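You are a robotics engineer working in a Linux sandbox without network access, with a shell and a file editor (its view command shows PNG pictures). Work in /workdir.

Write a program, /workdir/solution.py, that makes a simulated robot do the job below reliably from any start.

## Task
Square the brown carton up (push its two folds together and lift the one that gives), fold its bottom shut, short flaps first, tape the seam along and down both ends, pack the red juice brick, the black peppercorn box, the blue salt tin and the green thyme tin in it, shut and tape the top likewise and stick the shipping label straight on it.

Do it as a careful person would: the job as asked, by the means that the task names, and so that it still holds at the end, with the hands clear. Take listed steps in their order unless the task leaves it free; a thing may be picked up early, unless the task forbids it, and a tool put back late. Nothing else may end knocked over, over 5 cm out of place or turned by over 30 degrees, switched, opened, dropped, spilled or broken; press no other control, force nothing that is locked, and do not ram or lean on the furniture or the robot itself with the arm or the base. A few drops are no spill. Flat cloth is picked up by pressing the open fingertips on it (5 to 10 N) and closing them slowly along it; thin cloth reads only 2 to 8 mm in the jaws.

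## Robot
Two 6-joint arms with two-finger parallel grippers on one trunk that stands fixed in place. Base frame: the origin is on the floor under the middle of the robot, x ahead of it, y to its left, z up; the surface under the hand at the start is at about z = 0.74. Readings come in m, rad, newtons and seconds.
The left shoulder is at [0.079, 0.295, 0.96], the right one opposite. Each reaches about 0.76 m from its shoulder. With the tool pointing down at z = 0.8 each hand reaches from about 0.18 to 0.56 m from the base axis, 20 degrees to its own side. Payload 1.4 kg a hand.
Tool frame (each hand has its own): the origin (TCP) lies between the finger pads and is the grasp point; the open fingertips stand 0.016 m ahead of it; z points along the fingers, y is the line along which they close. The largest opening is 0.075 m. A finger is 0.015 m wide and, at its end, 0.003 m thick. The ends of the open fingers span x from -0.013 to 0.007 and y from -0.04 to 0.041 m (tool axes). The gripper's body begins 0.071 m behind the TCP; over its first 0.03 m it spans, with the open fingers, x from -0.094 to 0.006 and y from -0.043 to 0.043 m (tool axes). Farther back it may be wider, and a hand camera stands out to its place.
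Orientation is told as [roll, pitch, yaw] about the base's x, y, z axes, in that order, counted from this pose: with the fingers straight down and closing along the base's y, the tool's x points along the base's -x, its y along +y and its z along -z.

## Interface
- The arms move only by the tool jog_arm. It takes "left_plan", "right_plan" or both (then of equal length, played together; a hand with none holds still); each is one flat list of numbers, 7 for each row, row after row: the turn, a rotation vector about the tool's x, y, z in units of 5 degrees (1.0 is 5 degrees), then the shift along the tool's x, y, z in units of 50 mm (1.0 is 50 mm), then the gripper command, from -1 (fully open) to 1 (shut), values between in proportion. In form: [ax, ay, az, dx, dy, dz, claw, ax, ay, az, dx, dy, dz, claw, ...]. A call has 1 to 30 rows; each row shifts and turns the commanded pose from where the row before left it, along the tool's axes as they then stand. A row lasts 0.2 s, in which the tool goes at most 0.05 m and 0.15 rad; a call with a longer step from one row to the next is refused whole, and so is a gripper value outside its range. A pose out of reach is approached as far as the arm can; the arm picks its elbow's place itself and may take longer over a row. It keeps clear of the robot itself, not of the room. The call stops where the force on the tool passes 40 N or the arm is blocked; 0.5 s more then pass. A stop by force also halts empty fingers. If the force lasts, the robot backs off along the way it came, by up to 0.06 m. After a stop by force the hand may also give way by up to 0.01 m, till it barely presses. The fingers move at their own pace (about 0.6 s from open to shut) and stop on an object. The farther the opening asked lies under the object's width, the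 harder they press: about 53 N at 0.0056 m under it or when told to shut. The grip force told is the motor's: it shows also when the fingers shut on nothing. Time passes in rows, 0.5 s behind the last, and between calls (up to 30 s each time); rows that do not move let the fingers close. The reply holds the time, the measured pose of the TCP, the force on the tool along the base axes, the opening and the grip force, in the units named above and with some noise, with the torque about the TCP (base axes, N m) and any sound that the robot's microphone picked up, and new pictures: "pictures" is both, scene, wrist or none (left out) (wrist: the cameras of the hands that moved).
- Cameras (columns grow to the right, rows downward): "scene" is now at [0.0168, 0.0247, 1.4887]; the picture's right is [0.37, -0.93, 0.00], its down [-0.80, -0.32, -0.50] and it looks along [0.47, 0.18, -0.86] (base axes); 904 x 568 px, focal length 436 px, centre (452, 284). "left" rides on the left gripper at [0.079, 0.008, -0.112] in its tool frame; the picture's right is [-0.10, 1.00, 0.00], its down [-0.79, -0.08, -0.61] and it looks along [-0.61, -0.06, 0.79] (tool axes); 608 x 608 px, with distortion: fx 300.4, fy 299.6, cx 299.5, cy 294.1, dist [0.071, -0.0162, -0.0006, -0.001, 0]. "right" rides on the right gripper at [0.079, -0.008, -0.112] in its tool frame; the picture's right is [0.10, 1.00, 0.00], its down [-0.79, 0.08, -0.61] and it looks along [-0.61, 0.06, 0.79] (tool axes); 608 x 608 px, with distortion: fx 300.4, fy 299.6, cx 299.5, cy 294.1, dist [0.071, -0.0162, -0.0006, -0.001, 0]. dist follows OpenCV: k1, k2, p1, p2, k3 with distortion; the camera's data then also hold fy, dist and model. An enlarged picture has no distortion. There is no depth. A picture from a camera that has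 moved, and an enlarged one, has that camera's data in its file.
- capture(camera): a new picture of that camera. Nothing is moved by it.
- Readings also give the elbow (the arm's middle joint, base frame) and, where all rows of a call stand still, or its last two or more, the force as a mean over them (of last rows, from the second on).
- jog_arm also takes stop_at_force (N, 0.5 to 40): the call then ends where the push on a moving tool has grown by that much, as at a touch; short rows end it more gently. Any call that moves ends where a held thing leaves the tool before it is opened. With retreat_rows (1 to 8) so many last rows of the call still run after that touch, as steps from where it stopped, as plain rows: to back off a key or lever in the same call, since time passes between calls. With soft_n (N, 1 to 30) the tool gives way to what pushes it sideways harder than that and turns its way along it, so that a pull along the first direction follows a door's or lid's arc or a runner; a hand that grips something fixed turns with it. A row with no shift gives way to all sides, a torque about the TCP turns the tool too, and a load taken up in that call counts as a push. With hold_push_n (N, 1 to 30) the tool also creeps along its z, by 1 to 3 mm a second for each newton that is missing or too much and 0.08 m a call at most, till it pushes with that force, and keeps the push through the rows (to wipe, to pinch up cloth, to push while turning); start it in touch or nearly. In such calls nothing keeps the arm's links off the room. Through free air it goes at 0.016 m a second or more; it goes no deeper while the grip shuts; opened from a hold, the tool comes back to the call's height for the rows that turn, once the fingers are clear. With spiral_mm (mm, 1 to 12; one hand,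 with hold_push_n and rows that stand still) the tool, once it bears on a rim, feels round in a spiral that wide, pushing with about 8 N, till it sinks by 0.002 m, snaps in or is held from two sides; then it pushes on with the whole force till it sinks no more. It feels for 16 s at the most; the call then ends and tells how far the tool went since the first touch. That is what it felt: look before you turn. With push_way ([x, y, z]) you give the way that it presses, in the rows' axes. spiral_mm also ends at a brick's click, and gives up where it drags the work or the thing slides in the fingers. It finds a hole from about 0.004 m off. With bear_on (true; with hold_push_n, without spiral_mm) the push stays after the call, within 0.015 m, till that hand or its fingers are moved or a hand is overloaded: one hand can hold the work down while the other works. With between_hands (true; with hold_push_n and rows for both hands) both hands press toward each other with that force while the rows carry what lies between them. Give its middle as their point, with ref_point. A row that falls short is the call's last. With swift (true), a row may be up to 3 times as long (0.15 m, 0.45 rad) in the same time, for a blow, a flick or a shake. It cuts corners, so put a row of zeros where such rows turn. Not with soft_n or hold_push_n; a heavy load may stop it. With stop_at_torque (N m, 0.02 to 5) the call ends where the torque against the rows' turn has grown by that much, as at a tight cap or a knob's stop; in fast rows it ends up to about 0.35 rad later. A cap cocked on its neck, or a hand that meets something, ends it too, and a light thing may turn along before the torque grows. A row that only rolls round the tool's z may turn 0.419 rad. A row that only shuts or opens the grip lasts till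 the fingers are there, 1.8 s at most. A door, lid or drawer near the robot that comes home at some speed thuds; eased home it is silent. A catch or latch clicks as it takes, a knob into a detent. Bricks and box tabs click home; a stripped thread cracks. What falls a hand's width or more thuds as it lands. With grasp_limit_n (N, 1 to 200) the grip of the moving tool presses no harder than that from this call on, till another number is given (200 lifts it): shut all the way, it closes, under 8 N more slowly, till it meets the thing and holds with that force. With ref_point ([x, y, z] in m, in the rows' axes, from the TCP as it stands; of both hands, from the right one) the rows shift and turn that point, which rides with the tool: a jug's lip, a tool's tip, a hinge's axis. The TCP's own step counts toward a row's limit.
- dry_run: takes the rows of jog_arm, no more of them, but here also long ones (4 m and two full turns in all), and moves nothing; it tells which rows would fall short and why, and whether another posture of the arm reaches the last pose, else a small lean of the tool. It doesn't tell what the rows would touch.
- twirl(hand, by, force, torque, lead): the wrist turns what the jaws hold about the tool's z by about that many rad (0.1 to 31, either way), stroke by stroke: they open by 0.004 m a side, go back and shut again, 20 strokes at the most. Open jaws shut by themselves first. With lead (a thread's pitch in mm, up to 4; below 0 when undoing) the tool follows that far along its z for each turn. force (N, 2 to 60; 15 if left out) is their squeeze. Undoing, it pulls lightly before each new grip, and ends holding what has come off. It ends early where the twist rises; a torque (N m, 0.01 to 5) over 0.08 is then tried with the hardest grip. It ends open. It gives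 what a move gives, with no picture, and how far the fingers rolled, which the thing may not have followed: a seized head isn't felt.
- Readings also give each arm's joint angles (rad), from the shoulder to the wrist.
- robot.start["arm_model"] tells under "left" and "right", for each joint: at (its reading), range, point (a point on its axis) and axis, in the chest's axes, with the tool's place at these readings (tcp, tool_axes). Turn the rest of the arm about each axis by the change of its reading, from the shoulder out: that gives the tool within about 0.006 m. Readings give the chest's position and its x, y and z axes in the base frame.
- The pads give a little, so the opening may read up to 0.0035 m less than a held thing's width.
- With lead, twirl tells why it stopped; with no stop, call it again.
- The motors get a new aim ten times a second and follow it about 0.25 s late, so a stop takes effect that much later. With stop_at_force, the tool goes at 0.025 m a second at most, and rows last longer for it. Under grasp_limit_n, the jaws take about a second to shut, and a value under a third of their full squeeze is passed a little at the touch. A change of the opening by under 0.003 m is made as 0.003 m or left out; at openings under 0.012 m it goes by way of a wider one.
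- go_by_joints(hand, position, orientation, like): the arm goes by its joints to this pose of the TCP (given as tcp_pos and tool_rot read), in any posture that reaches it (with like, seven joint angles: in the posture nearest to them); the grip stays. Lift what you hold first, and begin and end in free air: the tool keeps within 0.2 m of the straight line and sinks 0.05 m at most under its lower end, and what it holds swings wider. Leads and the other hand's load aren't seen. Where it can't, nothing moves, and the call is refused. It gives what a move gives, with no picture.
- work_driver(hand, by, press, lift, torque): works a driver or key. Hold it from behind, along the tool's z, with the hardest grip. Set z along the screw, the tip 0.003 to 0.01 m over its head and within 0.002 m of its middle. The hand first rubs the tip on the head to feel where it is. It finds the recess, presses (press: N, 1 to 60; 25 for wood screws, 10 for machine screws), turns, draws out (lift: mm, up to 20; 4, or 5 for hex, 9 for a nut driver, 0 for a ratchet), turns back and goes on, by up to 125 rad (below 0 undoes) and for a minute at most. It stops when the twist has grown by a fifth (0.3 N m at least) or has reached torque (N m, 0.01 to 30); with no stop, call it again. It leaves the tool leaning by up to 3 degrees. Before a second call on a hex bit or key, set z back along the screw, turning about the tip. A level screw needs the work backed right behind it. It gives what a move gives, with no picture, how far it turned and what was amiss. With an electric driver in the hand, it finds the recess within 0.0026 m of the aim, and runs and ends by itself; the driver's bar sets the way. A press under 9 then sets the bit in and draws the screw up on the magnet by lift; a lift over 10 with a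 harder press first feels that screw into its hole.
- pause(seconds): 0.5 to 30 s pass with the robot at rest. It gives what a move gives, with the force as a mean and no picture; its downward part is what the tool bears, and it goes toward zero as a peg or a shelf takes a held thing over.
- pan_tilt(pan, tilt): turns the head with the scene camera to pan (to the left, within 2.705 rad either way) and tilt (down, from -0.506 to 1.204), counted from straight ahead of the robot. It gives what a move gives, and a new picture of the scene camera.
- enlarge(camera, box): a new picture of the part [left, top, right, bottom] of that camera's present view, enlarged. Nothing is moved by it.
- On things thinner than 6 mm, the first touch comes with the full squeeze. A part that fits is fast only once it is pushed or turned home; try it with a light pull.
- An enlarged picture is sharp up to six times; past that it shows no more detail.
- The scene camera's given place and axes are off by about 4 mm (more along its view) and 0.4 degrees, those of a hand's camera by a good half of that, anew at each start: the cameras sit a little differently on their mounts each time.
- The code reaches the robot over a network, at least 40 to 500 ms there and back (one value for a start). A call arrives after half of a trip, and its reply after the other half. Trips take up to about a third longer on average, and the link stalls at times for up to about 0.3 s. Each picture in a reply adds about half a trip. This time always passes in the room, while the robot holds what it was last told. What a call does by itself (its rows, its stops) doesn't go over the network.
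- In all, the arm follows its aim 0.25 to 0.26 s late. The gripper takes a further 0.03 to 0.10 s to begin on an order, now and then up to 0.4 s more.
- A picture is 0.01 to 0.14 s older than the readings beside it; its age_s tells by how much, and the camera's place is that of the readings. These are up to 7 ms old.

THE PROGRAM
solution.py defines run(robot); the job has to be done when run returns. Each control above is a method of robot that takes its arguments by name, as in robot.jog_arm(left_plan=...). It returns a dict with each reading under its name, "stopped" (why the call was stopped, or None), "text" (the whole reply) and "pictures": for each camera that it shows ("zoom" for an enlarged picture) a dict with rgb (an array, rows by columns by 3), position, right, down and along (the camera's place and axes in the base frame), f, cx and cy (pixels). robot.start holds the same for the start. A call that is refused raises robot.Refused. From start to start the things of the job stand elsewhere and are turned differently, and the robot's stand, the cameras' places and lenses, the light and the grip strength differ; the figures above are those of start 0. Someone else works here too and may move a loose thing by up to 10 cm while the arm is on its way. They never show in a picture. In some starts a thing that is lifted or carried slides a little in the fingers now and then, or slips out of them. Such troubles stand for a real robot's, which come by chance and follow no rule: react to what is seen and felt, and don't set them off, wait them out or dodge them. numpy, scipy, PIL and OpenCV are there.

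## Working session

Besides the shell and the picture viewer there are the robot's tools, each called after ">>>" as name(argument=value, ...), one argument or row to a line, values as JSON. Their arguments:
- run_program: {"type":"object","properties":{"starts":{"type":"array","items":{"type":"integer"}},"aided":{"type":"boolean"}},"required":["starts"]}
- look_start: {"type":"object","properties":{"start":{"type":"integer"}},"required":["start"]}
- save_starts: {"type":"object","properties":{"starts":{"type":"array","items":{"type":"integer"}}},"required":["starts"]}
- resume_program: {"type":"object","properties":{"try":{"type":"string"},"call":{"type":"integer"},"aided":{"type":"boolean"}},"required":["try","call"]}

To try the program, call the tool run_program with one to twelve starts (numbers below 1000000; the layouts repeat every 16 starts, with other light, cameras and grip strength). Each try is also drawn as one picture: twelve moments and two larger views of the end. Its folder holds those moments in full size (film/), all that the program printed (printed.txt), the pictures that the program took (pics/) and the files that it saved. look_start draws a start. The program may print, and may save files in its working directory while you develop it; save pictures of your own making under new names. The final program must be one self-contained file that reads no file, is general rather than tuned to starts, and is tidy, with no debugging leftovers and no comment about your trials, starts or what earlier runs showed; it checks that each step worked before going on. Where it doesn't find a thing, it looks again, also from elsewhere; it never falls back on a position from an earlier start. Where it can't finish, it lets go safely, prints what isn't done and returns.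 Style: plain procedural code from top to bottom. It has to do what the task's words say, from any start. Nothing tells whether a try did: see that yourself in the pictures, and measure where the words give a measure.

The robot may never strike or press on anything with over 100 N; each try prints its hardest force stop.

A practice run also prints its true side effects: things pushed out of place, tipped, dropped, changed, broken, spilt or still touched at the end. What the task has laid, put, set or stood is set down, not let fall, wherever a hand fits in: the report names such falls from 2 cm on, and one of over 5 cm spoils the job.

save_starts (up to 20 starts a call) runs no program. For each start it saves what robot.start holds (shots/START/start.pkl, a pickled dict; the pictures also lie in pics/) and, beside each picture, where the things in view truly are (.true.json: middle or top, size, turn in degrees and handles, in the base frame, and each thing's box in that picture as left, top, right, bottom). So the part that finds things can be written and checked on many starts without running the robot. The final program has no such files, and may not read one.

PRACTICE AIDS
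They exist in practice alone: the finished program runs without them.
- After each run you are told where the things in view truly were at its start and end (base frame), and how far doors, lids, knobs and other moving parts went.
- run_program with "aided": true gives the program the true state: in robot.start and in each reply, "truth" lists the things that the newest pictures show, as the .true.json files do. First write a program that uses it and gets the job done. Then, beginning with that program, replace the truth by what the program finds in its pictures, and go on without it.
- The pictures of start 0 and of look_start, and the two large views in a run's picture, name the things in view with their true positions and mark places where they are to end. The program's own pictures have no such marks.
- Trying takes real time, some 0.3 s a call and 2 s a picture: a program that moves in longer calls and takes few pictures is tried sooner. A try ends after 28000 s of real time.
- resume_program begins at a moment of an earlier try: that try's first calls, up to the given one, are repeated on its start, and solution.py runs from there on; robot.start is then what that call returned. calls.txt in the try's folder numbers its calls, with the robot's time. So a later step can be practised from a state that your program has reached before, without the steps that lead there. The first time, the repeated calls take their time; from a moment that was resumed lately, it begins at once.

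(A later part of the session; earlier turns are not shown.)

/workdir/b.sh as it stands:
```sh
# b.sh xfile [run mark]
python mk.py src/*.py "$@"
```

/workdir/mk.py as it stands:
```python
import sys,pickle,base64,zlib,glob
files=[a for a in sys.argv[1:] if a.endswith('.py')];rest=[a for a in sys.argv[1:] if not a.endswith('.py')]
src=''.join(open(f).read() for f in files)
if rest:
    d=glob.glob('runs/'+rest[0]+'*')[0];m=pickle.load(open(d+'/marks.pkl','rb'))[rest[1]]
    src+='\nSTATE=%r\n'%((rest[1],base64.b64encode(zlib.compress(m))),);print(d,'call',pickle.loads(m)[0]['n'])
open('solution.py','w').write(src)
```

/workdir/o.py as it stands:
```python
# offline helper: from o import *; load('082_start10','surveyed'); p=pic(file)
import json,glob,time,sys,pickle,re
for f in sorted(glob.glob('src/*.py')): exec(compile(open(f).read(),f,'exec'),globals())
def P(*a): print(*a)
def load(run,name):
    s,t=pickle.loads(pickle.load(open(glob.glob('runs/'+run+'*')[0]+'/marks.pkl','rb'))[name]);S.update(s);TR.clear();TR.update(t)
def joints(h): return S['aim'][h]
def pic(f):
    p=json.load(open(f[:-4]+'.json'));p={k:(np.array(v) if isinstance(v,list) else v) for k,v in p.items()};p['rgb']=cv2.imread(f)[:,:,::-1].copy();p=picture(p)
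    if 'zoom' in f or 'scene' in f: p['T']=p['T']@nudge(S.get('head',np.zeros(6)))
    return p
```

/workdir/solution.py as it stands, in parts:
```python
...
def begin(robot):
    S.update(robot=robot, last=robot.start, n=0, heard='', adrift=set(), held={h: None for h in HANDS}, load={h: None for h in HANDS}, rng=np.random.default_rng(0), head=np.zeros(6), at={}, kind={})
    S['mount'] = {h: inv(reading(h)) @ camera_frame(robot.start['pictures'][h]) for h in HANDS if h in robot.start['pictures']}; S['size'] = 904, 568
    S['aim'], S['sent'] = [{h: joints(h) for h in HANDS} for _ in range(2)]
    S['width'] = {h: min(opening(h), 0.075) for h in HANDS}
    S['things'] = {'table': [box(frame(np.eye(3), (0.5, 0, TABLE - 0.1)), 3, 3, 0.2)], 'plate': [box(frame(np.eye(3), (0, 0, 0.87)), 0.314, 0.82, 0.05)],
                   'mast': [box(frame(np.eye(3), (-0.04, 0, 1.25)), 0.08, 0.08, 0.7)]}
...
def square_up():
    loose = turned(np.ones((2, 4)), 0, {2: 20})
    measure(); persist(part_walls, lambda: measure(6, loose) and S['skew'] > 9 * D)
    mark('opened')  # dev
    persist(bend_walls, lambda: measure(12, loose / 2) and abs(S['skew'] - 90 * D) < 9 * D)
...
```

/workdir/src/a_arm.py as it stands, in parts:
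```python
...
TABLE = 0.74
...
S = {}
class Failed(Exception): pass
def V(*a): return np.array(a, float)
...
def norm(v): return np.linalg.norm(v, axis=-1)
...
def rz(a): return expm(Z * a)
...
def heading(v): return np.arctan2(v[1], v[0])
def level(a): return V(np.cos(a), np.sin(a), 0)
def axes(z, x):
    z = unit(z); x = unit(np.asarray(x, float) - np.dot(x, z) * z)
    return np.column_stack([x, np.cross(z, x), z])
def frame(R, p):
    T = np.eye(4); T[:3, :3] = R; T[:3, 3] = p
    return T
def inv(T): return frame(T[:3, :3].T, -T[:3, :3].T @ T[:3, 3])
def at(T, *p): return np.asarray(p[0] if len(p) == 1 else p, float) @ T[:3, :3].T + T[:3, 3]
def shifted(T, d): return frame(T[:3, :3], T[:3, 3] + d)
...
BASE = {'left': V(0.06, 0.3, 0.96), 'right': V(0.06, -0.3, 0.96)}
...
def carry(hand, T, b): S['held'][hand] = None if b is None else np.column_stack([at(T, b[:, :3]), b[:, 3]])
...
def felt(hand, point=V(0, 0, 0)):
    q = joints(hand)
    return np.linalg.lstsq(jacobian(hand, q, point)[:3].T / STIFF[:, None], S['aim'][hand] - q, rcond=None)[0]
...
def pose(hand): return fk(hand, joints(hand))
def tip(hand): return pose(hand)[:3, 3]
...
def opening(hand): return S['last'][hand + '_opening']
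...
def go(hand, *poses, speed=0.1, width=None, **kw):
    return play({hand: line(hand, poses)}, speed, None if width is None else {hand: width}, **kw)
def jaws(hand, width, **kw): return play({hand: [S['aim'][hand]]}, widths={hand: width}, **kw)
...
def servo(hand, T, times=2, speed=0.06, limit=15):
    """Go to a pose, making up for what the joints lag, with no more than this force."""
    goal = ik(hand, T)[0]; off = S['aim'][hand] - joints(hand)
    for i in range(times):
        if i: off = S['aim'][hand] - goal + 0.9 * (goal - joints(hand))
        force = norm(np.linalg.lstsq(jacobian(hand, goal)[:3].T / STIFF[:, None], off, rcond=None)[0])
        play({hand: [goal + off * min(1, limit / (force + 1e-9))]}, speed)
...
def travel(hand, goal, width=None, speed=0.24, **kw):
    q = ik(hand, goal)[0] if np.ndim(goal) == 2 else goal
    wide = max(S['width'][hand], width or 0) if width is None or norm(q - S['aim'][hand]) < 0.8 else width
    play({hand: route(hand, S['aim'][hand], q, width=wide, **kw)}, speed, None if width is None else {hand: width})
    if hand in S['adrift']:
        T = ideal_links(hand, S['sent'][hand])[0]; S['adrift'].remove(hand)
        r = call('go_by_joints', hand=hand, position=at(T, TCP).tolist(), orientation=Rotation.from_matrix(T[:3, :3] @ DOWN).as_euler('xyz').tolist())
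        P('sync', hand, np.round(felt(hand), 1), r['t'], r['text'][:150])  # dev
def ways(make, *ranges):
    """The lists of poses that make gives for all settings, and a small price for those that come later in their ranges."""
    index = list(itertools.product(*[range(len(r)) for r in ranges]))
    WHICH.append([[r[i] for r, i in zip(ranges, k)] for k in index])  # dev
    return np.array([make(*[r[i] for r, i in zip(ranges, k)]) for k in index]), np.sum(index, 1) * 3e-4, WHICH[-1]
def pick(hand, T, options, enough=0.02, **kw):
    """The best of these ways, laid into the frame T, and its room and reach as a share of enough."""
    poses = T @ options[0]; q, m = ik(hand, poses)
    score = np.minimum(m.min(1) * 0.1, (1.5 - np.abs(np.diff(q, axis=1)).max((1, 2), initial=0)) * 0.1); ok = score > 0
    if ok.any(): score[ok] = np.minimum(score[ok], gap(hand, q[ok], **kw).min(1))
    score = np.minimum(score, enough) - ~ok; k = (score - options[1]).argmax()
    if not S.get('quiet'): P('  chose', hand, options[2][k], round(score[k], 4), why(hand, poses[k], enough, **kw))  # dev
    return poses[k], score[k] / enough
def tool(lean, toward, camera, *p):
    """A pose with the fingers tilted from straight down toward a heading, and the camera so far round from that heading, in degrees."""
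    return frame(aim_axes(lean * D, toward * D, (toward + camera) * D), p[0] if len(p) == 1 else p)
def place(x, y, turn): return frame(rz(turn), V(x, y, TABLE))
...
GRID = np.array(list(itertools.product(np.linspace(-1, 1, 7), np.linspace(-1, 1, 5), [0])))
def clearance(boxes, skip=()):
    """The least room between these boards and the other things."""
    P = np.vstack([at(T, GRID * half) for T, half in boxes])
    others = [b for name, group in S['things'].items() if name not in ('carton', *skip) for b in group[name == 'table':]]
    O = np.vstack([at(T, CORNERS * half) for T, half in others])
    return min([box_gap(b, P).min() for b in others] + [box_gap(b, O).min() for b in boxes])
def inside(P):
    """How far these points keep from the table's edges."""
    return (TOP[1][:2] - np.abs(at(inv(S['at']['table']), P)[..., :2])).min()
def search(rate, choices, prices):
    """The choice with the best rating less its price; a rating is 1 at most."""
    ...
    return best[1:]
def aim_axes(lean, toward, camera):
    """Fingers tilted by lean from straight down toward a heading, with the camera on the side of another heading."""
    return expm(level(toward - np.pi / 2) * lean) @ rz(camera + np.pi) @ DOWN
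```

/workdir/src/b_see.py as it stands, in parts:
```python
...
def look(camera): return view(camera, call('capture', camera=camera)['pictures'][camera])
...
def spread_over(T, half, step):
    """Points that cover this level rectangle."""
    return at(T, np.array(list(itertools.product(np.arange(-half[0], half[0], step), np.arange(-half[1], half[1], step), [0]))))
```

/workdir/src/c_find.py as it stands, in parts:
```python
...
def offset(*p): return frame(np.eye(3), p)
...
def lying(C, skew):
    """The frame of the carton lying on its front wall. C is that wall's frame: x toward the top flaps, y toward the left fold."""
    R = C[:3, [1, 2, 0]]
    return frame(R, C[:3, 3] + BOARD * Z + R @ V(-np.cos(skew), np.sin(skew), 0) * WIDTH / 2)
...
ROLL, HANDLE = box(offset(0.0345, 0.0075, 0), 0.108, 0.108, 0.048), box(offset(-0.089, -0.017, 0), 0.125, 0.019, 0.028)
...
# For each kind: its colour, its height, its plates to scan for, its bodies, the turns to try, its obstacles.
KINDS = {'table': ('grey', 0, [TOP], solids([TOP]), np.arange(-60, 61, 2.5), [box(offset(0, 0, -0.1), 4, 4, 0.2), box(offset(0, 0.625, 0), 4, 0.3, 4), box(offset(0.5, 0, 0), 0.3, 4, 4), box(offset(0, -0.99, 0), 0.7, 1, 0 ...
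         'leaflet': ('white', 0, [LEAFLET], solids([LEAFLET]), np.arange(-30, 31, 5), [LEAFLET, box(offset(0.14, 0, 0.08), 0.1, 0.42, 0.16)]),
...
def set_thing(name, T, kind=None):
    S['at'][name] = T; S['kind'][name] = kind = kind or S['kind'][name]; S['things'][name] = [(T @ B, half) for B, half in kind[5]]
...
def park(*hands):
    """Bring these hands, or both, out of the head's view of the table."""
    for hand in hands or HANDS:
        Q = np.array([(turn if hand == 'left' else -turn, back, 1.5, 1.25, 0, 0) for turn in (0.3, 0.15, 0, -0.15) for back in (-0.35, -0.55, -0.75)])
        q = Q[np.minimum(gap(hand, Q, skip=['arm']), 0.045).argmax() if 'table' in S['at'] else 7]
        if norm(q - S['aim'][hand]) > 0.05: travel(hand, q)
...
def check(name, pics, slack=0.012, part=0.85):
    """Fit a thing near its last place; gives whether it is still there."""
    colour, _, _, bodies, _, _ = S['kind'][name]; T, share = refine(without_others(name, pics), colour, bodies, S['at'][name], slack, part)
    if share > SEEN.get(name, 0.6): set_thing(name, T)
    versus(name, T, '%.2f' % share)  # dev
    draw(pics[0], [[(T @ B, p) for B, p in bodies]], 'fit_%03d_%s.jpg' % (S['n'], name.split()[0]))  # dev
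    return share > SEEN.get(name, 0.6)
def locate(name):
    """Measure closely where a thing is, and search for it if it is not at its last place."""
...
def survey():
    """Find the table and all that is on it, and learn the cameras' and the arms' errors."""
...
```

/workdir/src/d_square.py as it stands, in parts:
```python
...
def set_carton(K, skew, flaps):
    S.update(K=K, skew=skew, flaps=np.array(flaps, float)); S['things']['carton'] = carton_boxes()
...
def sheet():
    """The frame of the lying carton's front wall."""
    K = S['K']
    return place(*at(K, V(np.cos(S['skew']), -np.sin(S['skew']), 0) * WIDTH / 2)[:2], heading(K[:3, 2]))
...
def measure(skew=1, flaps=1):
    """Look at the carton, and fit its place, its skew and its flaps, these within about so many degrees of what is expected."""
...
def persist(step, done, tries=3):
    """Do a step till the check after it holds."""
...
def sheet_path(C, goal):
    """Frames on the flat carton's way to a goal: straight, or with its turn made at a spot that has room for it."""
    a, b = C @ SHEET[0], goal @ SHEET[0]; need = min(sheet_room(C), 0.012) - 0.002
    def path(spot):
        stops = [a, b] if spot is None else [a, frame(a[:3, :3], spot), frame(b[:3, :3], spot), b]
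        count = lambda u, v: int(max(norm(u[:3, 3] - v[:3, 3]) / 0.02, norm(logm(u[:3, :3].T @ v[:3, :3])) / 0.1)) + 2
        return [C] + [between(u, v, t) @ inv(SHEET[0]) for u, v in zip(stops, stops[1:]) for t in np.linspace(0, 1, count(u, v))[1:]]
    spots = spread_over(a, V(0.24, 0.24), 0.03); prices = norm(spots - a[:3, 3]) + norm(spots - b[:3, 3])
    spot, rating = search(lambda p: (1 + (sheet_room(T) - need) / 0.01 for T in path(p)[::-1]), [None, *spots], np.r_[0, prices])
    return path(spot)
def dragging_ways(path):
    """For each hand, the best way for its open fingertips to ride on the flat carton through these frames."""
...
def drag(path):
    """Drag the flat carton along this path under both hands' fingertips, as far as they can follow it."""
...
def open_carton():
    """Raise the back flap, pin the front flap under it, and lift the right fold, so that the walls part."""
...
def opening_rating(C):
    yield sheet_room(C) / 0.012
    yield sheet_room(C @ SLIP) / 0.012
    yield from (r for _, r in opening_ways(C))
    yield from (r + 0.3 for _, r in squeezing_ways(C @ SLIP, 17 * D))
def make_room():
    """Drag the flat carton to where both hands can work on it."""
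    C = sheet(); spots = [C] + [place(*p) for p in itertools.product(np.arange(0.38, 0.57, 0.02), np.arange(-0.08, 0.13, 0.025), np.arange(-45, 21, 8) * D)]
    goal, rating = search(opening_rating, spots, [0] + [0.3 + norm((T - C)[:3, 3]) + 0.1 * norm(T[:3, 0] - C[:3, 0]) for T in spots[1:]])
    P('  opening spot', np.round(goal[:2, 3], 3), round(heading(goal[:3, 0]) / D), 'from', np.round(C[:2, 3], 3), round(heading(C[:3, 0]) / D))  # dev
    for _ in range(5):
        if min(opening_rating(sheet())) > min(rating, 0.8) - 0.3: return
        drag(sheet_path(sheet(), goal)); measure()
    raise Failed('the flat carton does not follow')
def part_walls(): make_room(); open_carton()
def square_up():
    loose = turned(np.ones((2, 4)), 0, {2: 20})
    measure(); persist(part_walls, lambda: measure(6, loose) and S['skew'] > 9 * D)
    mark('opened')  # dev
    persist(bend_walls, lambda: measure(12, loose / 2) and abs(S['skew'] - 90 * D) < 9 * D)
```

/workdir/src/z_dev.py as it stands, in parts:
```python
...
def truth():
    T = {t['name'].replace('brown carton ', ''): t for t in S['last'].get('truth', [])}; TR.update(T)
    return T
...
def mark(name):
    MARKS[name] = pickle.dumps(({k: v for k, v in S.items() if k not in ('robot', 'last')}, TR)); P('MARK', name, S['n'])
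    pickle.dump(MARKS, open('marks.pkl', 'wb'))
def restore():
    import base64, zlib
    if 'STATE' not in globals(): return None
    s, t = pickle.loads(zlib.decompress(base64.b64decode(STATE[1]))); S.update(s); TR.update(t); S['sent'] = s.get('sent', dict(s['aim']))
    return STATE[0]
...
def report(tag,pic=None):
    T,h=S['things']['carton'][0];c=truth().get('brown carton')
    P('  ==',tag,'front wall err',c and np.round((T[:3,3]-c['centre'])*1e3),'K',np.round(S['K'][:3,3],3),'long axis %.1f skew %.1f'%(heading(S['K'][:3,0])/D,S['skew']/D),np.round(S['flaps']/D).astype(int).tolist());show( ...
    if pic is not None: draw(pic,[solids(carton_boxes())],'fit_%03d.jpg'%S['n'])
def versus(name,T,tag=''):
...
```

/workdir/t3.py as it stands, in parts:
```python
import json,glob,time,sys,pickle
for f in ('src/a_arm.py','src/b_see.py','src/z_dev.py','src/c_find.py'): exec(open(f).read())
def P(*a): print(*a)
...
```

```bash
cd /workdir && sed -i "s#glob.glob('runs/'+run+'\*')\[0\]#sorted(glob.glob('runs/'+run+'*'))[0]#" o.py && python - <<'E'
def sub(f,a,b,n=1):
    s=open(f).read();assert a in s,(f,a);open(f,'w').write(s.replace(a,b,n))
A,B,C,Q='src/a_arm.py','src/b_see.py','src/c_find.py','src/d_square.py'
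sub(A,"def clearance(boxes, skip=()):","def clearance(boxes, own='carton'):")
sub(A,"if name not in ('carton', *skip) for b","if name != own for b")
sub(Q,"    return path(spot)\n","    return path(spot), rating\n")
s=open(Q).read();i=s.index("def make_room");j=s.index("def square_up")
open(Q,'w').write(s[:i]+'''def opening_spot():
    """The best frame for the flat carton to be opened in, and its rating."""
    C = sheet(); spots = [C] + [place(*p) for p in itertools.product(np.arange(0.4, 0.55, 0.02), np.arange(-0.105, 0.13, 0.025), np.arange(-21, 22, 8) * D)]
    return search(opening_rating, spots, [0] + [0.3 + norm((T - C)[:3, 3]) + 0.1 * norm(T[:3, 0] - C[:3, 0]) for T in spots[1:]])
def part_walls():
    """Drag the flat carton to where both hands can work on it, and open it there."""
    goal, rating = opening_spot()
    P('  opening spot', np.round(goal[:2, 3], 3), round(heading(goal[:3, 0]) / D), round(rating, 2))  # dev
    for _ in range(5):
        if min(opening_rating(sheet())) > min(rating, 0.8) - 0.3: return open_carton()
        drag(sheet_path(sheet(), goal)[0]); measure()
    raise Failed('the flat carton does not follow')
'''+s[j:])
E
cat > src/e_gun.py <<'E'
# ---- taking things, and the tape gun; its frame has x from the handle toward the roller, and z up where it lies
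ROLLER = V(0.1415, -0.0505, 0)
GUN_BALLS = np.array([(*(V(0.0345, 0.0075) + 0.027 * level(a * D)[:2]), 0, 0.035) for a in range(0, 360, 60)] + [(*ROLLER[:2], z, 0.013) for z in (-0.018, 0, 0.018)]
                     + [(0.128, -0.028, z, 0.007) for z in (-0.02, 0, 0.02)] + [(0.1, -0.025, -0.022, 0.012)] + [(x, -0.017, 0, 0.018) for x in (-0.14, -0.11, -0.08, -0.05)])
def take(hand, name, grip, width, size, **kw):
    """Bring the open hand over a thing, make sure with its camera that the thing is there, and grip it where it is so thick."""
    travel(hand, shifted(S['at'][name] @ grip, 0.08 * Z), width)
    if not check(name, [look(hand)], 0.012, 0.35): raise Failed('the %s is not where it was' % name)
    T = S['at'][name] @ grip; servo(hand, shifted(T, 0.04 * Z)); go(hand, T, speed=0.06); servo(hand, T, limit=5)
    if tip(hand)[2] - T[2, 3] > 0.006: raise Failed('the hand does not get down on the %s' % name)
    jaws(hand, 0, **kw)
    if abs(opening(hand) - size) > 0.007: raise Failed('the %s is not in the hand' % name)
    del S['things'][name], S['at'][name]
    return T
def gun_grip(taping):
    """The hand's pose in the gun's frame; for taping, the camera is on the roller's side."""
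    z = V(np.sin(15 * D * taping), 0, -np.cos(15 * D * taping))
    return frame(axes(z, X if taping else -X), V(-0.05, -0.017, 0) + z * 0.018)
def gun_reach(G, taping):
    options = ways(lambda: [shifted(gun_grip(taping), z * Z) for z in (0.08, 0)])
    return pick('right', G, options, 0.015, width=0.06, touch=['table'], skip=['gun', 'arm'])[1]
def take_gun(taping):
    S['grip'] = grip = gun_grip(taping); T = take('right', 'gun', grip, 0.06, 0.021)
    carry('right', inv(grip), GUN_BALLS); S['load']['right'] = 3.8 * Z, at(inv(grip), 0.02, -0.005, 0)
    go('right', shifted(T, 0.08 * Z))
    gun('lifted')  # dev
def put_gun(G):
    T = G @ S['grip']; travel('right', shifted(T, 0.08 * Z), speed=0.15); go('right', shifted(T, 0.015 * Z)); servo('right', shifted(T, 0.004 * Z))
    S['load']['right'] = None; go('right', T, speed=0.05); jaws('right', 0.06); carry('right', None, None); set_thing('gun', G); go('right', shifted(T, 0.08 * Z))
    gun('put')  # dev
def move_gun(G):
    """Lay the gun into this frame."""
    def carry_gun():
        take_gun(max((0, 1), key=lambda taping: min(gun_reach(S['at']['gun'], taping), gun_reach(G, taping)))); put_gun(G)
    def there():
        park(); locate('gun')
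        return norm((S['at']['gun'] - G)[:3, 3]) < 0.02 and norm((S['at']['gun'] - G)[:3, 0]) < 0.15
    persist(carry_gun, there)
def gun_spot():
    """A place for the gun that leaves room for the work, and from which it can be taken for taping."""
    home = S['at']['gun']; reach = [gun_reach(home, taping) for taping in (0, 1)]; del S['things']['gun']; goal, rating = opening_spot()
    def rate(G):
        yield (inside(at(G, ROLL[0][:3, 3])) - 0.02) / 0.02
        set_thing('gun', G); yield clearance(S['things']['gun'], 'gun') / 0.015
        yield gun_reach(G, 1)
        yield max(reach[1], min(reach[0], gun_reach(G, 0)))
        yield from (r / max(rating, 0.3) for r in opening_rating(goal))
        yield sheet_path(sheet(), goal)[1]
    spots = [shifted(place(x, y, turn + heading(V(x, y, 0) - BASE['right'])), 0.029 * Z) for x in np.arange(0.2, 0.63, 0.025) for y in np.arange(-0.5, -0.2, 0.025) for turn in V(75, 90, 105, -75, -90, -105) * D]
    G, rating = search(rate, spots, [1 - 3 * norm(at(T, GUN_BALLS[:, :3]) - V(0.45, -0.1, TABLE)).min().clip(0, 1 / 3) for T in spots]); set_thing('gun', home)
    P('  gun spot', np.round(G[:2, 3], 3), round(heading(G[:3, 0]) / D), round(rating, 2), 'opening', np.round(goal[:2, 3], 3), round(heading(goal[:3, 0]) / D))  # dev
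    return G
def gun(tag):  # dev
    g=truth().get('red tape gun');G=pose('right')@inv(S['grip']);E=inv(G)
    P('   gun',tag,'off',(np.round(at(E,g['centre'])*1e3),round(g['yaw']-heading(G[:3,0])/D),g['tilt']) if g else None,'F',np.round(felt('right',at(inv(S['grip']),ROLLER)),1),'o',opening('right'))
E
cat > t1.py <<'E'
from o import *
import o
for r in sys.argv[1:]:
    load(r,'surveyed');S['things'].pop('unseen',0);C=S['at']['carton'];set_carton(lying(C,2*D),2*D,np.zeros((2,4)));t=time.time()
    S['quiet']=True;print(r,end=' ')
    G=gun_spot();set_thing('gun',G);goal,rating=opening_spot();path,rp=sheet_path(C,goal);t1=time.time()
    count, rd = search(lambda n: (r for _, r in dragging_ways(path[:n])), range(len(path), 1, -1), np.linspace(0, 1, len(path) - 1))
    print('    ',np.round(goal[:2, 3], 3), round(heading(goal[:3, 0]) / D),'%.2f path %.2f, %d/%d %.2f  %.0fs'%(rating,rp,count,len(path),rd,time.time()-t),flush=True)
E
export OMP_NUM_THREADS=1 OPENBLAS_NUM_THREADS=1; (timeout 570 python t1.py 082_start10 082_start11 082_start15 083_start0 083_start1 083_start3 > v/1.txt &  timeout 570 python t1.py 083_start4 083_start6 083_start7 083_start12 083_start13 083_start14 > v/2.txt; wait); cat v/1.txt v/2.txt
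```

```text
082_start10   gun spot [ 0.2  -0.45] 28 1 opening [ 0.48 -0.03] -5
     [ 0.48 -0.03] -5 0.74 path 1.00, 8/8 1.00  21s
082_start11   gun spot [ 0.25  -0.425] 42 0.37 opening [ 0.46  -0.005] 11
     [ 0.46  -0.005] 11 1.00 path 1.00, 6/6 1.00  18s
082_start15   gun spot [ 0.35 -0.3 ] -90 1 opening [0.519 0.041] -3
     [0.519 0.041] -3 1.00 path 1.00, 2/2 1.00  4s
083_start0   gun spot [ 0.25 -0.45] 37 0.81 opening [ 0.48 -0.03] 3
     [ 0.48  -0.055] 3 1.00 path 0.91, 8/8 1.00  12s
083_start1   gun spot [ 0.25  -0.425] 42 0.49 opening [0.44 0.02] 11
     [0.44 0.02] 11 1.00 path 1.00, 6/6 1.00  6s
083_start3   gun spot [ 0.25 -0.45] 37 0.74 opening [ 0.48  -0.055] 3
     [ 0.48 -0.08] 3 0.88 path 0.87, 12/18 0.99  13s
083_start4   gun spot [ 0.3   -0.425] 47 0.32 opening [0.46 0.02] 3
     [0.46 0.02] 3 1.00 path 1.00, 6/6 1.00  15s
083_start6   gun spot [ 0.35 -0.25] -80 0.61 opening [0.505 0.099] 0
     [0.505 0.099] 0 0.61 path 1.00, 2/2 1.00  8s
083_start7   gun spot [ 0.2  -0.45] 28 0.79 opening [ 0.48 -0.08] 3
     [ 0.48 -0.08] 3 0.32 path 1.00, 7/7 1.00  14s
083_start12   gun spot [ 0.25  -0.425] 42 0.56 opening [0.46  0.045] 3
     [0.46  0.045] 3 1.00 path 1.00, 5/5 1.00  6s
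083_start13   gun spot [ 0.25 -0.45] 37 0.83 opening [ 0.48  -0.055] 3
     [ 0.48  -0.055] 3 0.87 path 1.00, 5/5 1.00  13s
083_start14   gun spot [ 0.2 -0.5] 20 -66.69 opening [ 0.5  -0.03] 3
     [ 0.5  -0.03] 3 1.00 path 1.00, 3/3 1.00  7s
```

```bash
cd /workdir && python - <<'E'
def sub(f,a,b,n=1):
    s=open(f).read();assert a in s,(f,a);open(f,'w').write(s.replace(a,b,n))
G='src/e_gun.py'
s=open(G).read();i=s.index("def gun_grip");j=s.index("    carry('right', inv(grip), GUN_BALLS)")
open(G,'w').write(s[:i]+'''# The hand's poses in the gun's frame; in the first, which is for taping, the camera is on the roller's side.
GRIPS = [tool(lean, 0, camera, -0.05, -0.017, 0) @ offset(0, 0, 0.018) for lean, camera in ((15, 0), (0, 180), (15, 180), (28, 180))]
def gun_reach(grip, *frames):
    options = ways(lambda: [shifted(grip, z * Z) for z in (0.08, 0)])
    return min(pick('right', G, options, 0.015, width=0.045, touch=['table'], skip=['gun', 'arm'])[1] for G in frames)
def take_gun(grip):
    S['grip'] = grip; T = take('right', 'gun', grip, 0.055, 0.021)
'''+s[j:])
sub(G,"take_gun(max((0, 1), key=lambda taping: min(gun_reach(S['at']['gun'], taping), gun_reach(G, taping)))); put_gun(G)","take_gun(search(lambda grip: [gun_reach(grip, S['at']['gun'], G)], GRIPS, np.arange(4) * 0.02)[0]); put_gun(G)")
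sub(G,"reach = [gun_reach(home, taping) for taping in (0, 1)]; ","")
sub(G,"        yield gun_reach(G, 1)\n        yield max(reach[1], min(reach[0], gun_reach(G, 0)))\n","        yield gun_reach(GRIPS[0], G)\n        yield max(gun_reach(grip, home, G) for grip in GRIPS)\n")
sub(G,"[1 - 3 * norm(at(T, GUN_BALLS[:, :3]) - V(0.45, -0.1, TABLE)).min().clip(0, 1 / 3) for T in spots]","[0.5 - norm(at(T, GUN_BALLS[:, :3]) - V(0.45, -0.1, TABLE)).min() for T in spots]")
sub(G,"jaws('right', 0.06)","jaws('right', 0.045)")
A='src/a_arm.py'
s=open(A).read();i=s.index("def aim_axes");t=s[i:];s=s[:i];s=s.replace("def tool(",t+"def tool(");open(A,'w').write(s)
E
export OMP_NUM_THREADS=1 OPENBLAS_NUM_THREADS=1; (timeout 570 python t1.py 082_start10 082_start11 082_start15 083_start0 083_start1 083_start3 > v/1.txt &  timeout 570 python t1.py 083_start4 083_start6 083_start7 083_start12 083_start13 083_start14 > v/2.txt; wait); cat v/1.txt v/2.txt
```

```text
082_start10   gun spot [ 0.2  -0.45] 28 1 opening [ 0.48 -0.03] -5
     [ 0.48 -0.03] -5 0.74 path 1.00, 8/8 1.00  20s
082_start11   gun spot [ 0.25 -0.4 ] 47 0.57 opening [ 0.46  -0.005] 11
     [ 0.46  -0.005] 11 1.00 path 1.00, 6/6 1.00  18s
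082_start15   gun spot [ 0.35 -0.3 ] -90 1 opening [0.519 0.041] -3
     [0.519 0.041] -3 1.00 path 1.00, 2/2 1.00  5s
083_start0   gun spot [ 0.25 -0.45] 37 0.81 opening [ 0.48 -0.03] 3
     [ 0.48  -0.055] 3 1.00 path 0.91, 8/8 1.00  14s
083_start1   gun spot [ 0.25  -0.425] 42 0.49 opening [0.44 0.02] 11
     [0.44 0.02] 11 1.00 path 1.00, 6/6 1.00  8s
083_start3   gun spot [ 0.25 -0.45] 37 0.74 opening [ 0.48  -0.055] 3
     [ 0.48 -0.08] 3 0.88 path 0.87, 12/18 0.99  17s
083_start4   gun spot [ 0.3   -0.425] 47 0.32 opening [0.46 0.02] 3
     [0.46 0.02] 3 1.00 path 1.00, 6/6 1.00  15s
083_start6   gun spot [ 0.35 -0.25] -80 0.61 opening [0.505 0.099] 0
     [0.505 0.099] 0 0.61 path 1.00, 2/2 1.00  9s
083_start7   gun spot [ 0.2  -0.45] 28 0.79 opening [ 0.48 -0.08] 3
     [ 0.48 -0.08] 3 0.32 path 1.00, 7/7 1.00  14s
083_start12   gun spot [ 0.25  -0.425] 42 0.56 opening [0.46  0.045] 3
     [0.46  0.045] 3 1.00 path 1.00, 5/5 1.00  7s
083_start13   gun spot [ 0.25 -0.45] 37 0.83 opening [ 0.48  -0.055] 3
     [ 0.48  -0.055] 3 0.87 path 1.00, 5/5 1.00  15s
083_start14   gun spot [ 0.35  -0.475] 44 0.61 opening [ 0.5  -0.03] 3
     [ 0.5  -0.03] 3 1.00 path 1.00, 3/3 1.00  7s
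```

```bash
cd /workdir && python - <<'E'
def sub(f,a,b,n=1):
    s=open(f).read();assert a in s,(f,a);open(f,'w').write(s.replace(a,b,n))
G='src/e_gun.py'
sub(G,"        yield (inside(at(G, ROLL[0][:3, 3])) - 0.02) / 0.02\n","")
s=open(G).read();i=s.index("    spots = [shifted(place(");j=s.index("    G, rating = search(rate")
open(G,'w').write(s[:i]+'''    points = spread_over(S['at']['table'] @ offset(0, -0.15, 0.029), V(0.305, 0.28), 0.025)
    spots = [frame(rz(turn + heading(p - BASE['right'])), p) @ offset(*-WEIGHT) for p in points if norm(p - BASE['right']) < 0.6 for turn in V(65, 80, 95, 110, -65, -80, -95, -110) * D]
'''+s[j:])
sub(G,"ROLLER = V(0.1415, -0.0505, 0)","ROLLER, WEIGHT = V(0.1415, -0.0505, 0), V(0.02, -0.005, 0)")
sub(G,"at(inv(grip), 0.02, -0.005, 0)","at(inv(grip), WEIGHT)")
E
export OMP_NUM_THREADS=1 OPENBLAS_NUM_THREADS=1; (timeout 570 python t1.py 082_start10 082_start11 082_start15 083_start0 083_start1 083_start3 > v/1.txt &  timeout 570 python t1.py 083_start4 083_start6 083_start7 083_start12 083_start13 083_start14 > v/2.txt; wait); cat v/1.txt v/2.txt | paste - -
```

```text
082_start10   gun spot [ 0.202 -0.453] 22 1 opening [ 0.48 -0.03] -5	     [ 0.48 -0.03] -5 0.74 path 1.00, 8/8 1.00  20s
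082_start11   gun spot [ 0.263 -0.407] 41 0.43 opening [ 0.46  -0.005] 11	     [ 0.46  -0.005] 11 1.00 path 1.00, 6/6 1.00  19s
082_start15   gun spot [ 0.36  -0.304] -85 0.93 opening [0.519 0.041] -3	     [0.519 0.041] -3 0.93 path 1.00, 2/2 1.00  5s
083_start0   gun spot [ 0.262 -0.454] 31 1 opening [ 0.48 -0.03] 3	     [ 0.48 -0.03] 3 1.00 path 1.00, 13/13 1.00  12s
083_start1   gun spot [ 0.265 -0.408] 41 0.45 opening [0.44 0.02] 11	     [0.44 0.02] 11 1.00 path 1.00, 6/6 1.00  8s
083_start3   gun spot [ 0.26  -0.454] 31 0.74 opening [ 0.48  -0.055] 3	     [ 0.48 -0.08] 3 0.93 path 0.87, 12/18 0.99  17s
083_start4   gun spot [ 0.349 -0.361] -125 0.17 opening [0.46 0.02] 3	     [0.42  0.045] 11 0.20 path 0.24, 7/7 1.00  18s
083_start6   gun spot [ 0.374 -0.254] -75 0.59 opening [0.505 0.099] 0	     [0.505 0.099] 0 0.59 path 1.00, 2/2 1.00  9s
083_start7   gun spot [ 0.204 -0.452] 23 1 opening [ 0.48 -0.08] 3	     [ 0.48 -0.08] 3 0.40 path 1.00, 7/7 1.00  12s
083_start12   gun spot [ 0.267 -0.363] 52 0.7 opening [0.46  0.045] 3	     [0.46  0.045] 3 1.00 path 1.00, 5/5 1.00  8s
083_start13   gun spot [ 0.262 -0.455] 31 1 opening [ 0.48  -0.055] 3	     [ 0.48  -0.055] 3 1.00 path 1.00, 5/5 1.00  9s
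083_start14   gun spot [ 0.364 -0.461] 40 0.71 opening [ 0.5  -0.03] 3	     [ 0.46 -0.03] 11 1.00 path 1.00, 4/4 1.00  12s
```

```bash
cd /workdir && cat > t2.py <<'E'
from o import *
import o
load(sys.argv[1],'surveyed');S['things'].pop('unseen',0);C=S['at']['carton'];set_carton(lying(C,2*D),2*D,np.zeros((2,4)));home=S['at']['gun']
print(np.round(S['at']['table'][:2,3],3))
for a in sys.argv[2:]:
    x,y,t=eval(a);G=shifted(place(x,y,t*D),0.029*Z);set_thing('gun',G)
    print(a,[(n,round(clearance.__call__(S['things']['gun'],'gun'),3)) for n in ['all']],round(inside(at(G,WEIGHT)),3),[round(gun_reach(g,G),2) for g in GRIPS[:2]])
E
python t2.py 082_start11 .263,-.407,41 .263,-.38,55 | cut -c1-200; python t2.py 083_start4 .32,-.38,55 .33,-.33,-85 | cut -c1-200
```

```text
[0.586 0.007]
  chose right [] 0.0069 {'table': ((0.007), 1)}
  chose right [] 0.015 {}
.263,-.407,41 [('all', np.float64(0.011))] 0.045 [np.float64(0.46), np.float64(1.0)]
  chose right [] -0.007 {'table': ((-0.007), 1)}
  chose right [] 0.015 {}
.263,-.38,55 [('all', np.float64(0.009))] 0.042 [np.float64(-0.46), np.float64(1.0)]
[0.639 0.006]
  chose right [] -0.007 {'table': ((-0.007), 1)}
  chose right [] 0.015 {}
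.32,-.38,55 [('all', np.float64(0.006))] 0.047 [np.float64(-0.46), np.float64(1.0)]
  chose right [] 0.015 {}
  chose right [] 0.015 {}
.33,-.33,-85 [('all', np.float64(-0.005))] 0.038 [np.float64(1.0), np.float64(1.0)]
```

```bash
cd /workdir && sed -i 's/box(offset(0, -0.99, 0), 0.7, 1, 0.1)/box(offset(0, -1.005, 0), 0.7, 1, 0.085)/' src/c_find.py && cat > x21.py <<'E'
def run(robot):
    begin(robot);truth();st=restore()
    try:
        if not st: survey();mark('surveyed');st='surveyed'
        if st=='surveyed': move_gun(gun_spot());mark('cleared');st='cleared'
        square_up();mark('squared')
    except Failed as e: P('FAILED',e)
E
sed -i 's/solids(carton_boxes())\]/solids(carton_boxes())]/' src/z_dev.py; sh b.sh x21.py && python -c "exec(open('solution.py').read())"
```

```text
(no output)
```

>>> run_program(
  starts=[16,19,20,23,31],
  aided=true,
)

```text
start 16: the program ran to its end; ended at 183 s after 123 calls; force stops 0; side effects: none; picture: runs/084_start16/film.png
truly, at the start (base frame, m): brown carton middle [0.449, -0.025, 0.742], turned -124.0 degrees; red juice brick middle [0.367, 0.168, 0.758], turned -97.0 degrees; brown carton inside top [0.41, 0.001, 0.818], turned -124.0 degrees; black peppercorn box middle [0.488, 0.368, 0.755], turned 29.0 degrees; blue salt tin middle [0.378, 0.344, 0.76], turned 135.0 degrees; green thyme tin middle [0.45, 0.18, 0.759], turned -50.0 degrees; shipping label middle [0.592, 0.208, 0.815], turned -95.0 degrees; brown carton back bottom flap middle [0.289, -0.098, 0.751], turned to 0.0 degrees (shut 90.0, open 0.0); brown carton right bottom flap middle [0.276, -0.125, 0.744], turned to -0.0 degrees (shut 90.0, open 0.0); brown carton front bottom flap middle [0.373, 0.026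, 0.742], turned to 0.0 degrees (shut 90.0, open 0.0); brown carton left bottom flap middle [0.394, 0.049, 0.748], turned to 0.0 degrees (shut 90.0, open 0.0); brown carton back wall middle [0.365, -0.149, 0.751], turned to 178.0 degrees (shut 90.0, open 0.0); brown carton left wall middle [0.466, 0.0, 0.748], turned to 2.0 degrees (shut 90.0, open 0.0); brown carton back top flap middle [0.441, -0.2, 0.751], turned to 0.0 degrees (shut 90.0, open 0.0); brown carton front top flap middle [0.525, -0.076, 0.742], turned to 0.0 degrees (shut 90.0, open 0.0); brown carton left top flap middle [0.538, -0.049, 0.748], turned to 0.0 degrees (shut 90.0, open 0.0)
truly, at the end (base frame, m): brown carton middle [0.449, -0.025, 0.742], turned -124.0 degrees; red juice brick middle [0.367, 0.168, 0.758], turned -97.0 degrees; brown carton inside top [0.41, 0.001, 0.818], turned -124.0 degrees; black peppercorn box middle [0.488, 0.368, 0.755], turned 29.0 degrees; blue salt tin middle [0.378, 0.344, 0.76], turned 135.0 degrees; green thyme tin middle [0.45, 0.18, 0.759], turned -50.0 degrees; shipping label middle [0.592, 0.208, 0.815], turned -95.0 degrees; red tape gun middle [0.445, -0.328, 0.769], turned 9.0 degrees; purple shallot pot middle [0.3, -0.57, 0.76], turned 90.0 degrees; blue thyme pot middle [0.375, -0.57, 0.76], turned 90.0 degrees
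truly, parts that move: brown carton back bottom flap turns from 90 (shut) to 0 (open) degrees: 0 at the start, 0 to 0 on the way, 0 at the end; brown carton right bottom flap turns from 90 (shut) to 0 (open) degrees: -0 at the start, -0 to -0 on the way, -0 at the end; brown carton front bottom flap turns from 90 (shut) to 0 (open) degrees: 0 at the start, 0 to 0 on the way, 0 at the end; brown carton left bottom flap turns from 90 (shut) to 0 (open) degrees: 0 at the start, 0 to 0 on the way, 0 at the end; brown carton back wall turns from 90 (shut) to 0 (open) degrees: 178 at the start, 178 to 178 on the way, 178 at the end; brown carton left wall turns from 90 (shut) to 0 (open) degrees: 2 at the start, 2 to 2 on the way, 2 at the end; brown carton back top flap turns from 90 (shut) to 0 (open) degrees: 0 at the start, 0 to 0 on the way, 0 at the end; brown carton front top flap turns from 90 (shut) to 0 (open) degrees: 0 at the start, 0 to 0 on the way, 0 at the end

start 19: the program ran to its end; ended at 172 s after 122 calls; force stops 0; side effects: none; picture: runs/084_start19/film.png
truly, at the start (base frame, m): brown carton middle [0.394, -0.03, 0.742], turned 7.0 degrees; red juice brick middle [0.422, 0.218, 0.758], turned 29.0 degrees; brown carton inside top [0.399, -0.077, 0.818], turned 7.0 degrees; black peppercorn box middle [0.312, 0.229, 0.755], turned -145.0 degrees; blue salt tin middle [0.492, 0.33, 0.76], turned -139.0 degrees; green thyme tin middle [0.337, 0.319, 0.759], turned -91.0 degrees; shipping label middle [0.535, 0.188, 0.815], turned -89.0 degrees; brown carton left wall middle [0.364, -0.034, 0.748], turned to 2.0 degrees (shut 90.0, open 0.0); brown carton left bottom flap middle [0.374, -0.121, 0.748], turned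 to 0.0 degrees (shut 90.0, open 0.0); brown carton left top flap middle [0.354, 0.053, 0.748], turned to 0.0 degrees (shut 90.0, open 0.0); brown carton front bottom flap middle [0.404, -0.121, 0.742], turned to 0.0 degrees (shut 90.0, open 0.0); brown carton front top flap middle [0.383, 0.06, 0.742], turned to 0.0 degrees (shut 90.0, open 0.0); label feeder middle [0.561, 0.189, 0.777], turned -89.0 degrees; brown carton back wall middle [0.543, -0.013, 0.751], turned to 178.0 degrees (shut 90.0, open 0.0); brown carton back bottom flap middle [0.553, -0.104, 0.751], turned to 0.0 degrees (shut 90.0, open 0.0); red tape gun middle [0.455, -0.279, 0.769], turned 5.0 degrees
truly, at the end (base frame, m): brown carton middle [0.394, -0.03, 0.742], turned 7.0 degrees; red juice brick middle [0.422, 0.218, 0.758], turned 29.0 degrees; brown carton inside top [0.399, -0.077, 0.818], turned 7.0 degrees; black peppercorn box middle [0.312, 0.229, 0.755], turned -145.0 degrees; blue salt tin middle [0.492, 0.33, 0.76], turned -139.0 degrees; green thyme tin middle [0.337, 0.319, 0.759], turned -91.0 degrees; shipping label middle [0.535, 0.188, 0.815], turned -89.0 degrees; red tape gun middle [0.455, -0.277, 0.769], turned 5.0 degrees; purple shallot pot middle [0.3, -0.57, 0.76], turned 90.0 degrees; blue thyme pot middle [0.375, -0.57, 0.76], turned 90.0 degrees
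truly, parts that move: brown carton left wall turns from 90 (shut) to 0 (open) degrees: 2 at the start, 2 to 2 on the way, 2 at the end; brown carton left bottom flap turns from 90 (shut) to 0 (open) degrees: 0 at the start, 0 to 0 on the way, 0 at the end; brown carton left top flap turns from 90 (shut) to 0 (open) degrees: 0 at the start, 0 to 0 on the way, 0 at the end; brown carton front bottom flap turns from 90 (shut) to 0 (open) degrees: 0 at the start, 0 to 0 on the way, 0 at the end; brown carton front top flap turns from 90 (shut) to 0 (open) degrees: 0 at the start, 0 to 0 on the way, 0 at the end; brown carton back wall turns from 90 (shut) to 0 (open) degrees: 178 at the start, 178 to 178 on the way, 178 at the end; brown carton back bottom flap turns from 90 (shut) to 0 (open) degrees: 0 at the start, 0 to 0 on the way, 0 at the end; brown carton back top flap turns from 90 (shut) to 0 (open) degrees: 0 at the start, 0 to 0 on the way, 0 at the end

start 20: the program ran to its end; ended at 161 s after 122 calls; force stops 0; side effects: none; picture: runs/084_start20/film.png
truly, at the start (base frame, m): brown carton middle [0.459, 0.059, 0.742], turned -111.0 degrees; red juice brick middle [0.337, 0.388, 0.758], turned 155.0 degrees; brown carton inside top [0.415, 0.075, 0.818], turned -111.0 degrees; black peppercorn box middle [0.408, 0.307, 0.755], turned 179.0 degrees; blue salt tin middle [0.515, 0.23, 0.76], turned -92.0 degrees; green thyme tin middle [0.543, 0.374, 0.759], turned 81.0 degrees; shipping label middle [0.619, 0.225, 0.815], turned -108.0 degrees; brown carton back bottom flap middle [0.32, -0.049, 0.751], turned to 0.0 degrees (shut 90.0, open 0.0); brown carton back wall middle [0.406, -0.081, 0.751], turned to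 178.0 degrees (shut 90.0, open 0.0); brown carton front bottom flap middle [0.374, 0.091, 0.742], turned to 0.0 degrees (shut 90.0, open 0.0); brown carton left bottom flap middle [0.389, 0.118, 0.748], turned to 0.0 degrees (shut 90.0, open 0.0); brown carton left wall middle [0.47, 0.087, 0.748], turned to 2.0 degrees (shut 90.0, open 0.0); brown carton back top flap middle [0.491, -0.114, 0.751], turned to 0.0 degrees (shut 90.0, open 0.0); brown carton front top flap middle [0.545, 0.026, 0.742], turned to 0.0 degrees (shut 90.0, open 0.0); brown carton left top flap middle [0.552, 0.055, 0.748], turned to 0.0 degrees (shut 90.0, open 0.0); red tape gun middle [0.481, -0.293, 0.769], turned 13.0 degrees
truly, at the end (base frame, m): red juice brick middle [0.337, 0.388, 0.758], turned 155.0 degrees; brown carton inside top [0.415, 0.075, 0.818], turned -111.0 degrees; black peppercorn box middle [0.408, 0.307, 0.755], turned 179.0 degrees; blue salt tin middle [0.515, 0.23, 0.76], turned -92.0 degrees; green thyme tin middle [0.543, 0.374, 0.759], turned 81.0 degrees; shipping label middle [0.619, 0.225, 0.815], turned -108.0 degrees; purple shallot pot middle [0.35, -0.52, 0.76], turned 90.0 degrees; blue thyme pot middle [0.425, -0.52, 0.76], turned 90.0 degrees; red tape gun middle [0.481, -0.293, 0.769], turned 13.0 degrees; green chives pot middle [0.35, -0.595, 0.76], turned 90.0 degrees
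truly, parts that move: brown carton back bottom flap turns from 90 (shut) to 0 (open) degrees: 0 at the start, 0 to 0 on the way, 0 at the end; brown carton back wall turns from 90 (shut) to 0 (open) degrees: 178 at the start, 178 to 178 on the way, 178 at the end; brown carton front bottom flap turns from 90 (shut) to 0 (open) degrees: 0 at the start, 0 to 0 on the way, 0 at the end; brown carton left bottom flap turns from 90 (shut) to 0 (open) degrees: 0 at the start, 0 to 0 on the way, 0 at the end; brown carton left wall turns from 90 (shut) to 0 (open) degrees: 2 at the start, 2 to 2 on the way, 2 at the end; brown carton back top flap turns from 90 (shut) to 0 (open) degrees: 0 at the start, 0 to 0 on the way, 0 at the end; brown carton front top flap turns from 90 (shut) to 0 (open) degrees: 0 at the start, 0 to 0 on the way, 0 at the end; brown carton left top flap turns from 90 (shut) to 0 (open) degrees: 0 at the start, 0 to 0 on the way, 0 at the end

start 23: the program ran to its end; ended at 208 s after 138 calls; force stops 0; side effects: none; picture: runs/084_start23/film.png
truly, at the start (base frame, m): brown carton middle [0.391, -0.005, 0.742], turned -87.0 degrees; red juice brick middle [0.306, 0.318, 0.758], turned 68.0 degrees; brown carton inside top [0.344, -0.008, 0.818], turned -87.0 degrees; black peppercorn box middle [0.524, 0.302, 0.755], turned 74.0 degrees; blue salt tin middle [0.318, 0.199, 0.76], turned 167.0 degrees; green thyme tin middle [0.189, 0.181, 0.759], turned -144.0 degrees; shipping label middle [0.549, 0.151, 0.815], turned -92.0 degrees; brown carton left bottom flap middle [0.302, 0.021, 0.748], turned to 0.0 degrees (shut 90.0, open 0.0); brown carton front bottom flap middle [0.3, -0.01, 0.742], turned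 to 0.0 degrees (shut 90.0, open 0.0); brown carton left wall middle [0.39, 0.025, 0.748], turned to 2.0 degrees (shut 90.0, open 0.0); brown carton back bottom flap middle [0.307, -0.159, 0.751], turned to 0.0 degrees (shut 90.0, open 0.0); brown carton back wall middle [0.398, -0.155, 0.751], turned to 178.0 degrees (shut 90.0, open 0.0); brown carton left top flap middle [0.477, 0.029, 0.748], turned to 0.0 degrees (shut 90.0, open 0.0); brown carton front top flap middle [0.482, -0.001, 0.742], turned to 0.0 degrees (shut 90.0, open 0.0); brown carton back top flap middle [0.489, -0.151, 0.751], turned to 0.0 degrees (shut 90.0, open 0.0); label feeder middle [0.575, 0.15, 0.777], turned -92.0 degrees
truly, at the end (base frame, m): brown carton middle [0.391, -0.005, 0.742], turned -87.0 degrees; red juice brick middle [0.306, 0.318, 0.758], turned 68.0 degrees; brown carton inside top [0.344, -0.008, 0.818], turned -87.0 degrees; black peppercorn box middle [0.524, 0.302, 0.755], turned 74.0 degrees; blue salt tin middle [0.318, 0.199, 0.76], turned 167.0 degrees; green thyme tin middle [0.189, 0.181, 0.759], turned -144.0 degrees; shipping label middle [0.549, 0.151, 0.815], turned -92.0 degrees; red tape gun middle [0.391, -0.364, 0.769], turned 24.0 degrees; blue thyme pot middle [0.325, -0.57, 0.76], turned 90.0 degrees; purple shallot pot middle [0.25, -0.57, 0.76], turned 90.0 degrees; black vinegar pot middle [0.4, -0.57, 0.76], turned 90.0 degrees
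truly, parts that move: brown carton left bottom flap turns from 90 (shut) to 0 (open) degrees: 0 at the start, 0 to 0 on the way, 0 at the end; brown carton front bottom flap turns from 90 (shut) to 0 (open) degrees: 0 at the start, 0 to 0 on the way, 0 at the end; brown carton left wall turns from 90 (shut) to 0 (open) degrees: 2 at the start, 2 to 2 on the way, 2 at the end; brown carton back bottom flap turns from 90 (shut) to 0 (open) degrees: 0 at the start, 0 to 0 on the way, 0 at the end; brown carton back wall turns from 90 (shut) to 0 (open) degrees: 178 at the start, 178 to 178 on the way, 178 at the end; brown carton left top flap turns from 90 (shut) to 0 (open) degrees: 0 at the start, 0 to 0 on the way, 0 at the end; brown carton front top flap turns from 90 (shut) to 0 (open) degrees: 0 at the start, 0 to 0 on the way, 0 at the end; brown carton back top flap turns from 90 (shut) to 0 (open) degrees: 0 at the start, 0 to 0 on the way, 0 at the end

start 31: the program ran to its end; ended at 187 s after 122 calls; force stops 0; side effects: none; picture: runs/084_start31/film.png
truly, at the start (base frame, m): brown carton middle [0.521, 0.04, 0.742], turned -93.0 degrees; red juice brick middle [0.347, 0.281, 0.758], turned 82.0 degrees; brown carton inside top [0.474, 0.043, 0.818], turned -93.0 degrees; black peppercorn box middle [0.457, 0.31, 0.755], turned 103.0 degrees; blue salt tin middle [0.431, 0.206, 0.76], turned -78.0 degrees; green thyme tin middle [0.441, 0.4, 0.759], turned 178.0 degrees; shipping label middle [0.578, 0.312, 0.815], turned -73.0 degrees; brown carton back bottom flap middle [0.421, -0.104, 0.751], turned to 0.0 degrees (shut 90.0, open 0.0); brown carton front bottom flap middle [0.43, 0.045, 0.742], turned to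 0.0 degrees (shut 90.0, open 0.0); brown carton left bottom flap middle [0.435, 0.075, 0.748], turned to 0.0 degrees (shut 90.0, open 0.0); brown carton right bottom flap middle [0.424, -0.135, 0.744], turned to -0.0 degrees (shut 90.0, open 0.0); brown carton back wall middle [0.513, -0.109, 0.751], turned to 178.0 degrees (shut 90.0, open 0.0); brown carton left wall middle [0.522, 0.07, 0.748], turned to 2.0 degrees (shut 90.0, open 0.0); label feeder middle [0.602, 0.32, 0.777], turned -73.0 degrees; red tape gun middle [0.481, -0.286, 0.769], turned 12.0 degrees; brown carton left top flap middle [0.61, 0.066, 0.748], turned to 0.0 degrees (shut 90.0, open 0.0)
truly, at the end (base frame, m): brown carton middle [0.521, 0.04, 0.742], turned -93.0 degrees; red juice brick middle [0.347, 0.281, 0.758], turned 82.0 degrees; brown carton inside top [0.474, 0.043, 0.818], turned -93.0 degrees; black peppercorn box middle [0.457, 0.31, 0.755], turned 103.0 degrees; blue salt tin middle [0.431, 0.206, 0.76], turned -78.0 degrees; green thyme tin middle [0.441, 0.4, 0.759], turned 178.0 degrees; shipping label middle [0.578, 0.312, 0.815], turned -73.0 degrees; purple shallot pot middle [0.35, -0.52, 0.76], turned 90.0 degrees; blue thyme pot middle [0.425, -0.52, 0.76], turned 90.0 degrees; red tape gun middle [0.481, -0.285, 0.769], turned 11.0 degrees
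truly, parts that move: brown carton back bottom flap turns from 90 (shut) to 0 (open) degrees: 0 at the start, 0 to 0 on the way, 0 at the end; brown carton front bottom flap turns from 90 (shut) to 0 (open) degrees: 0 at the start, 0 to 0 on the way, 0 at the end; brown carton left bottom flap turns from 90 (shut) to 0 (open) degrees: 0 at the start, 0 to 0 on the way, 0 at the end; brown carton right bottom flap turns from 90 (shut) to 0 (open) degrees: -0 at the start, -0 to -0 on the way, -0 at the end; brown carton back wall turns from 90 (shut) to 0 (open) degrees: 178 at the start, 178 to 178 on the way, 178 at the end; brown carton left wall turns from 90 (shut) to 0 (open) degrees: 2 at the start, 2 to 2 on the way, 2 at the end; brown carton left top flap turns from 90 (shut) to 0 (open) degrees: 0 at the start, 0 to 0 on the way, 0 at the end; brown carton back top flap turns from 90 (shut) to 0 (open) degrees: 0 at the start, 0 to 0 on the way, 0 at the end
```

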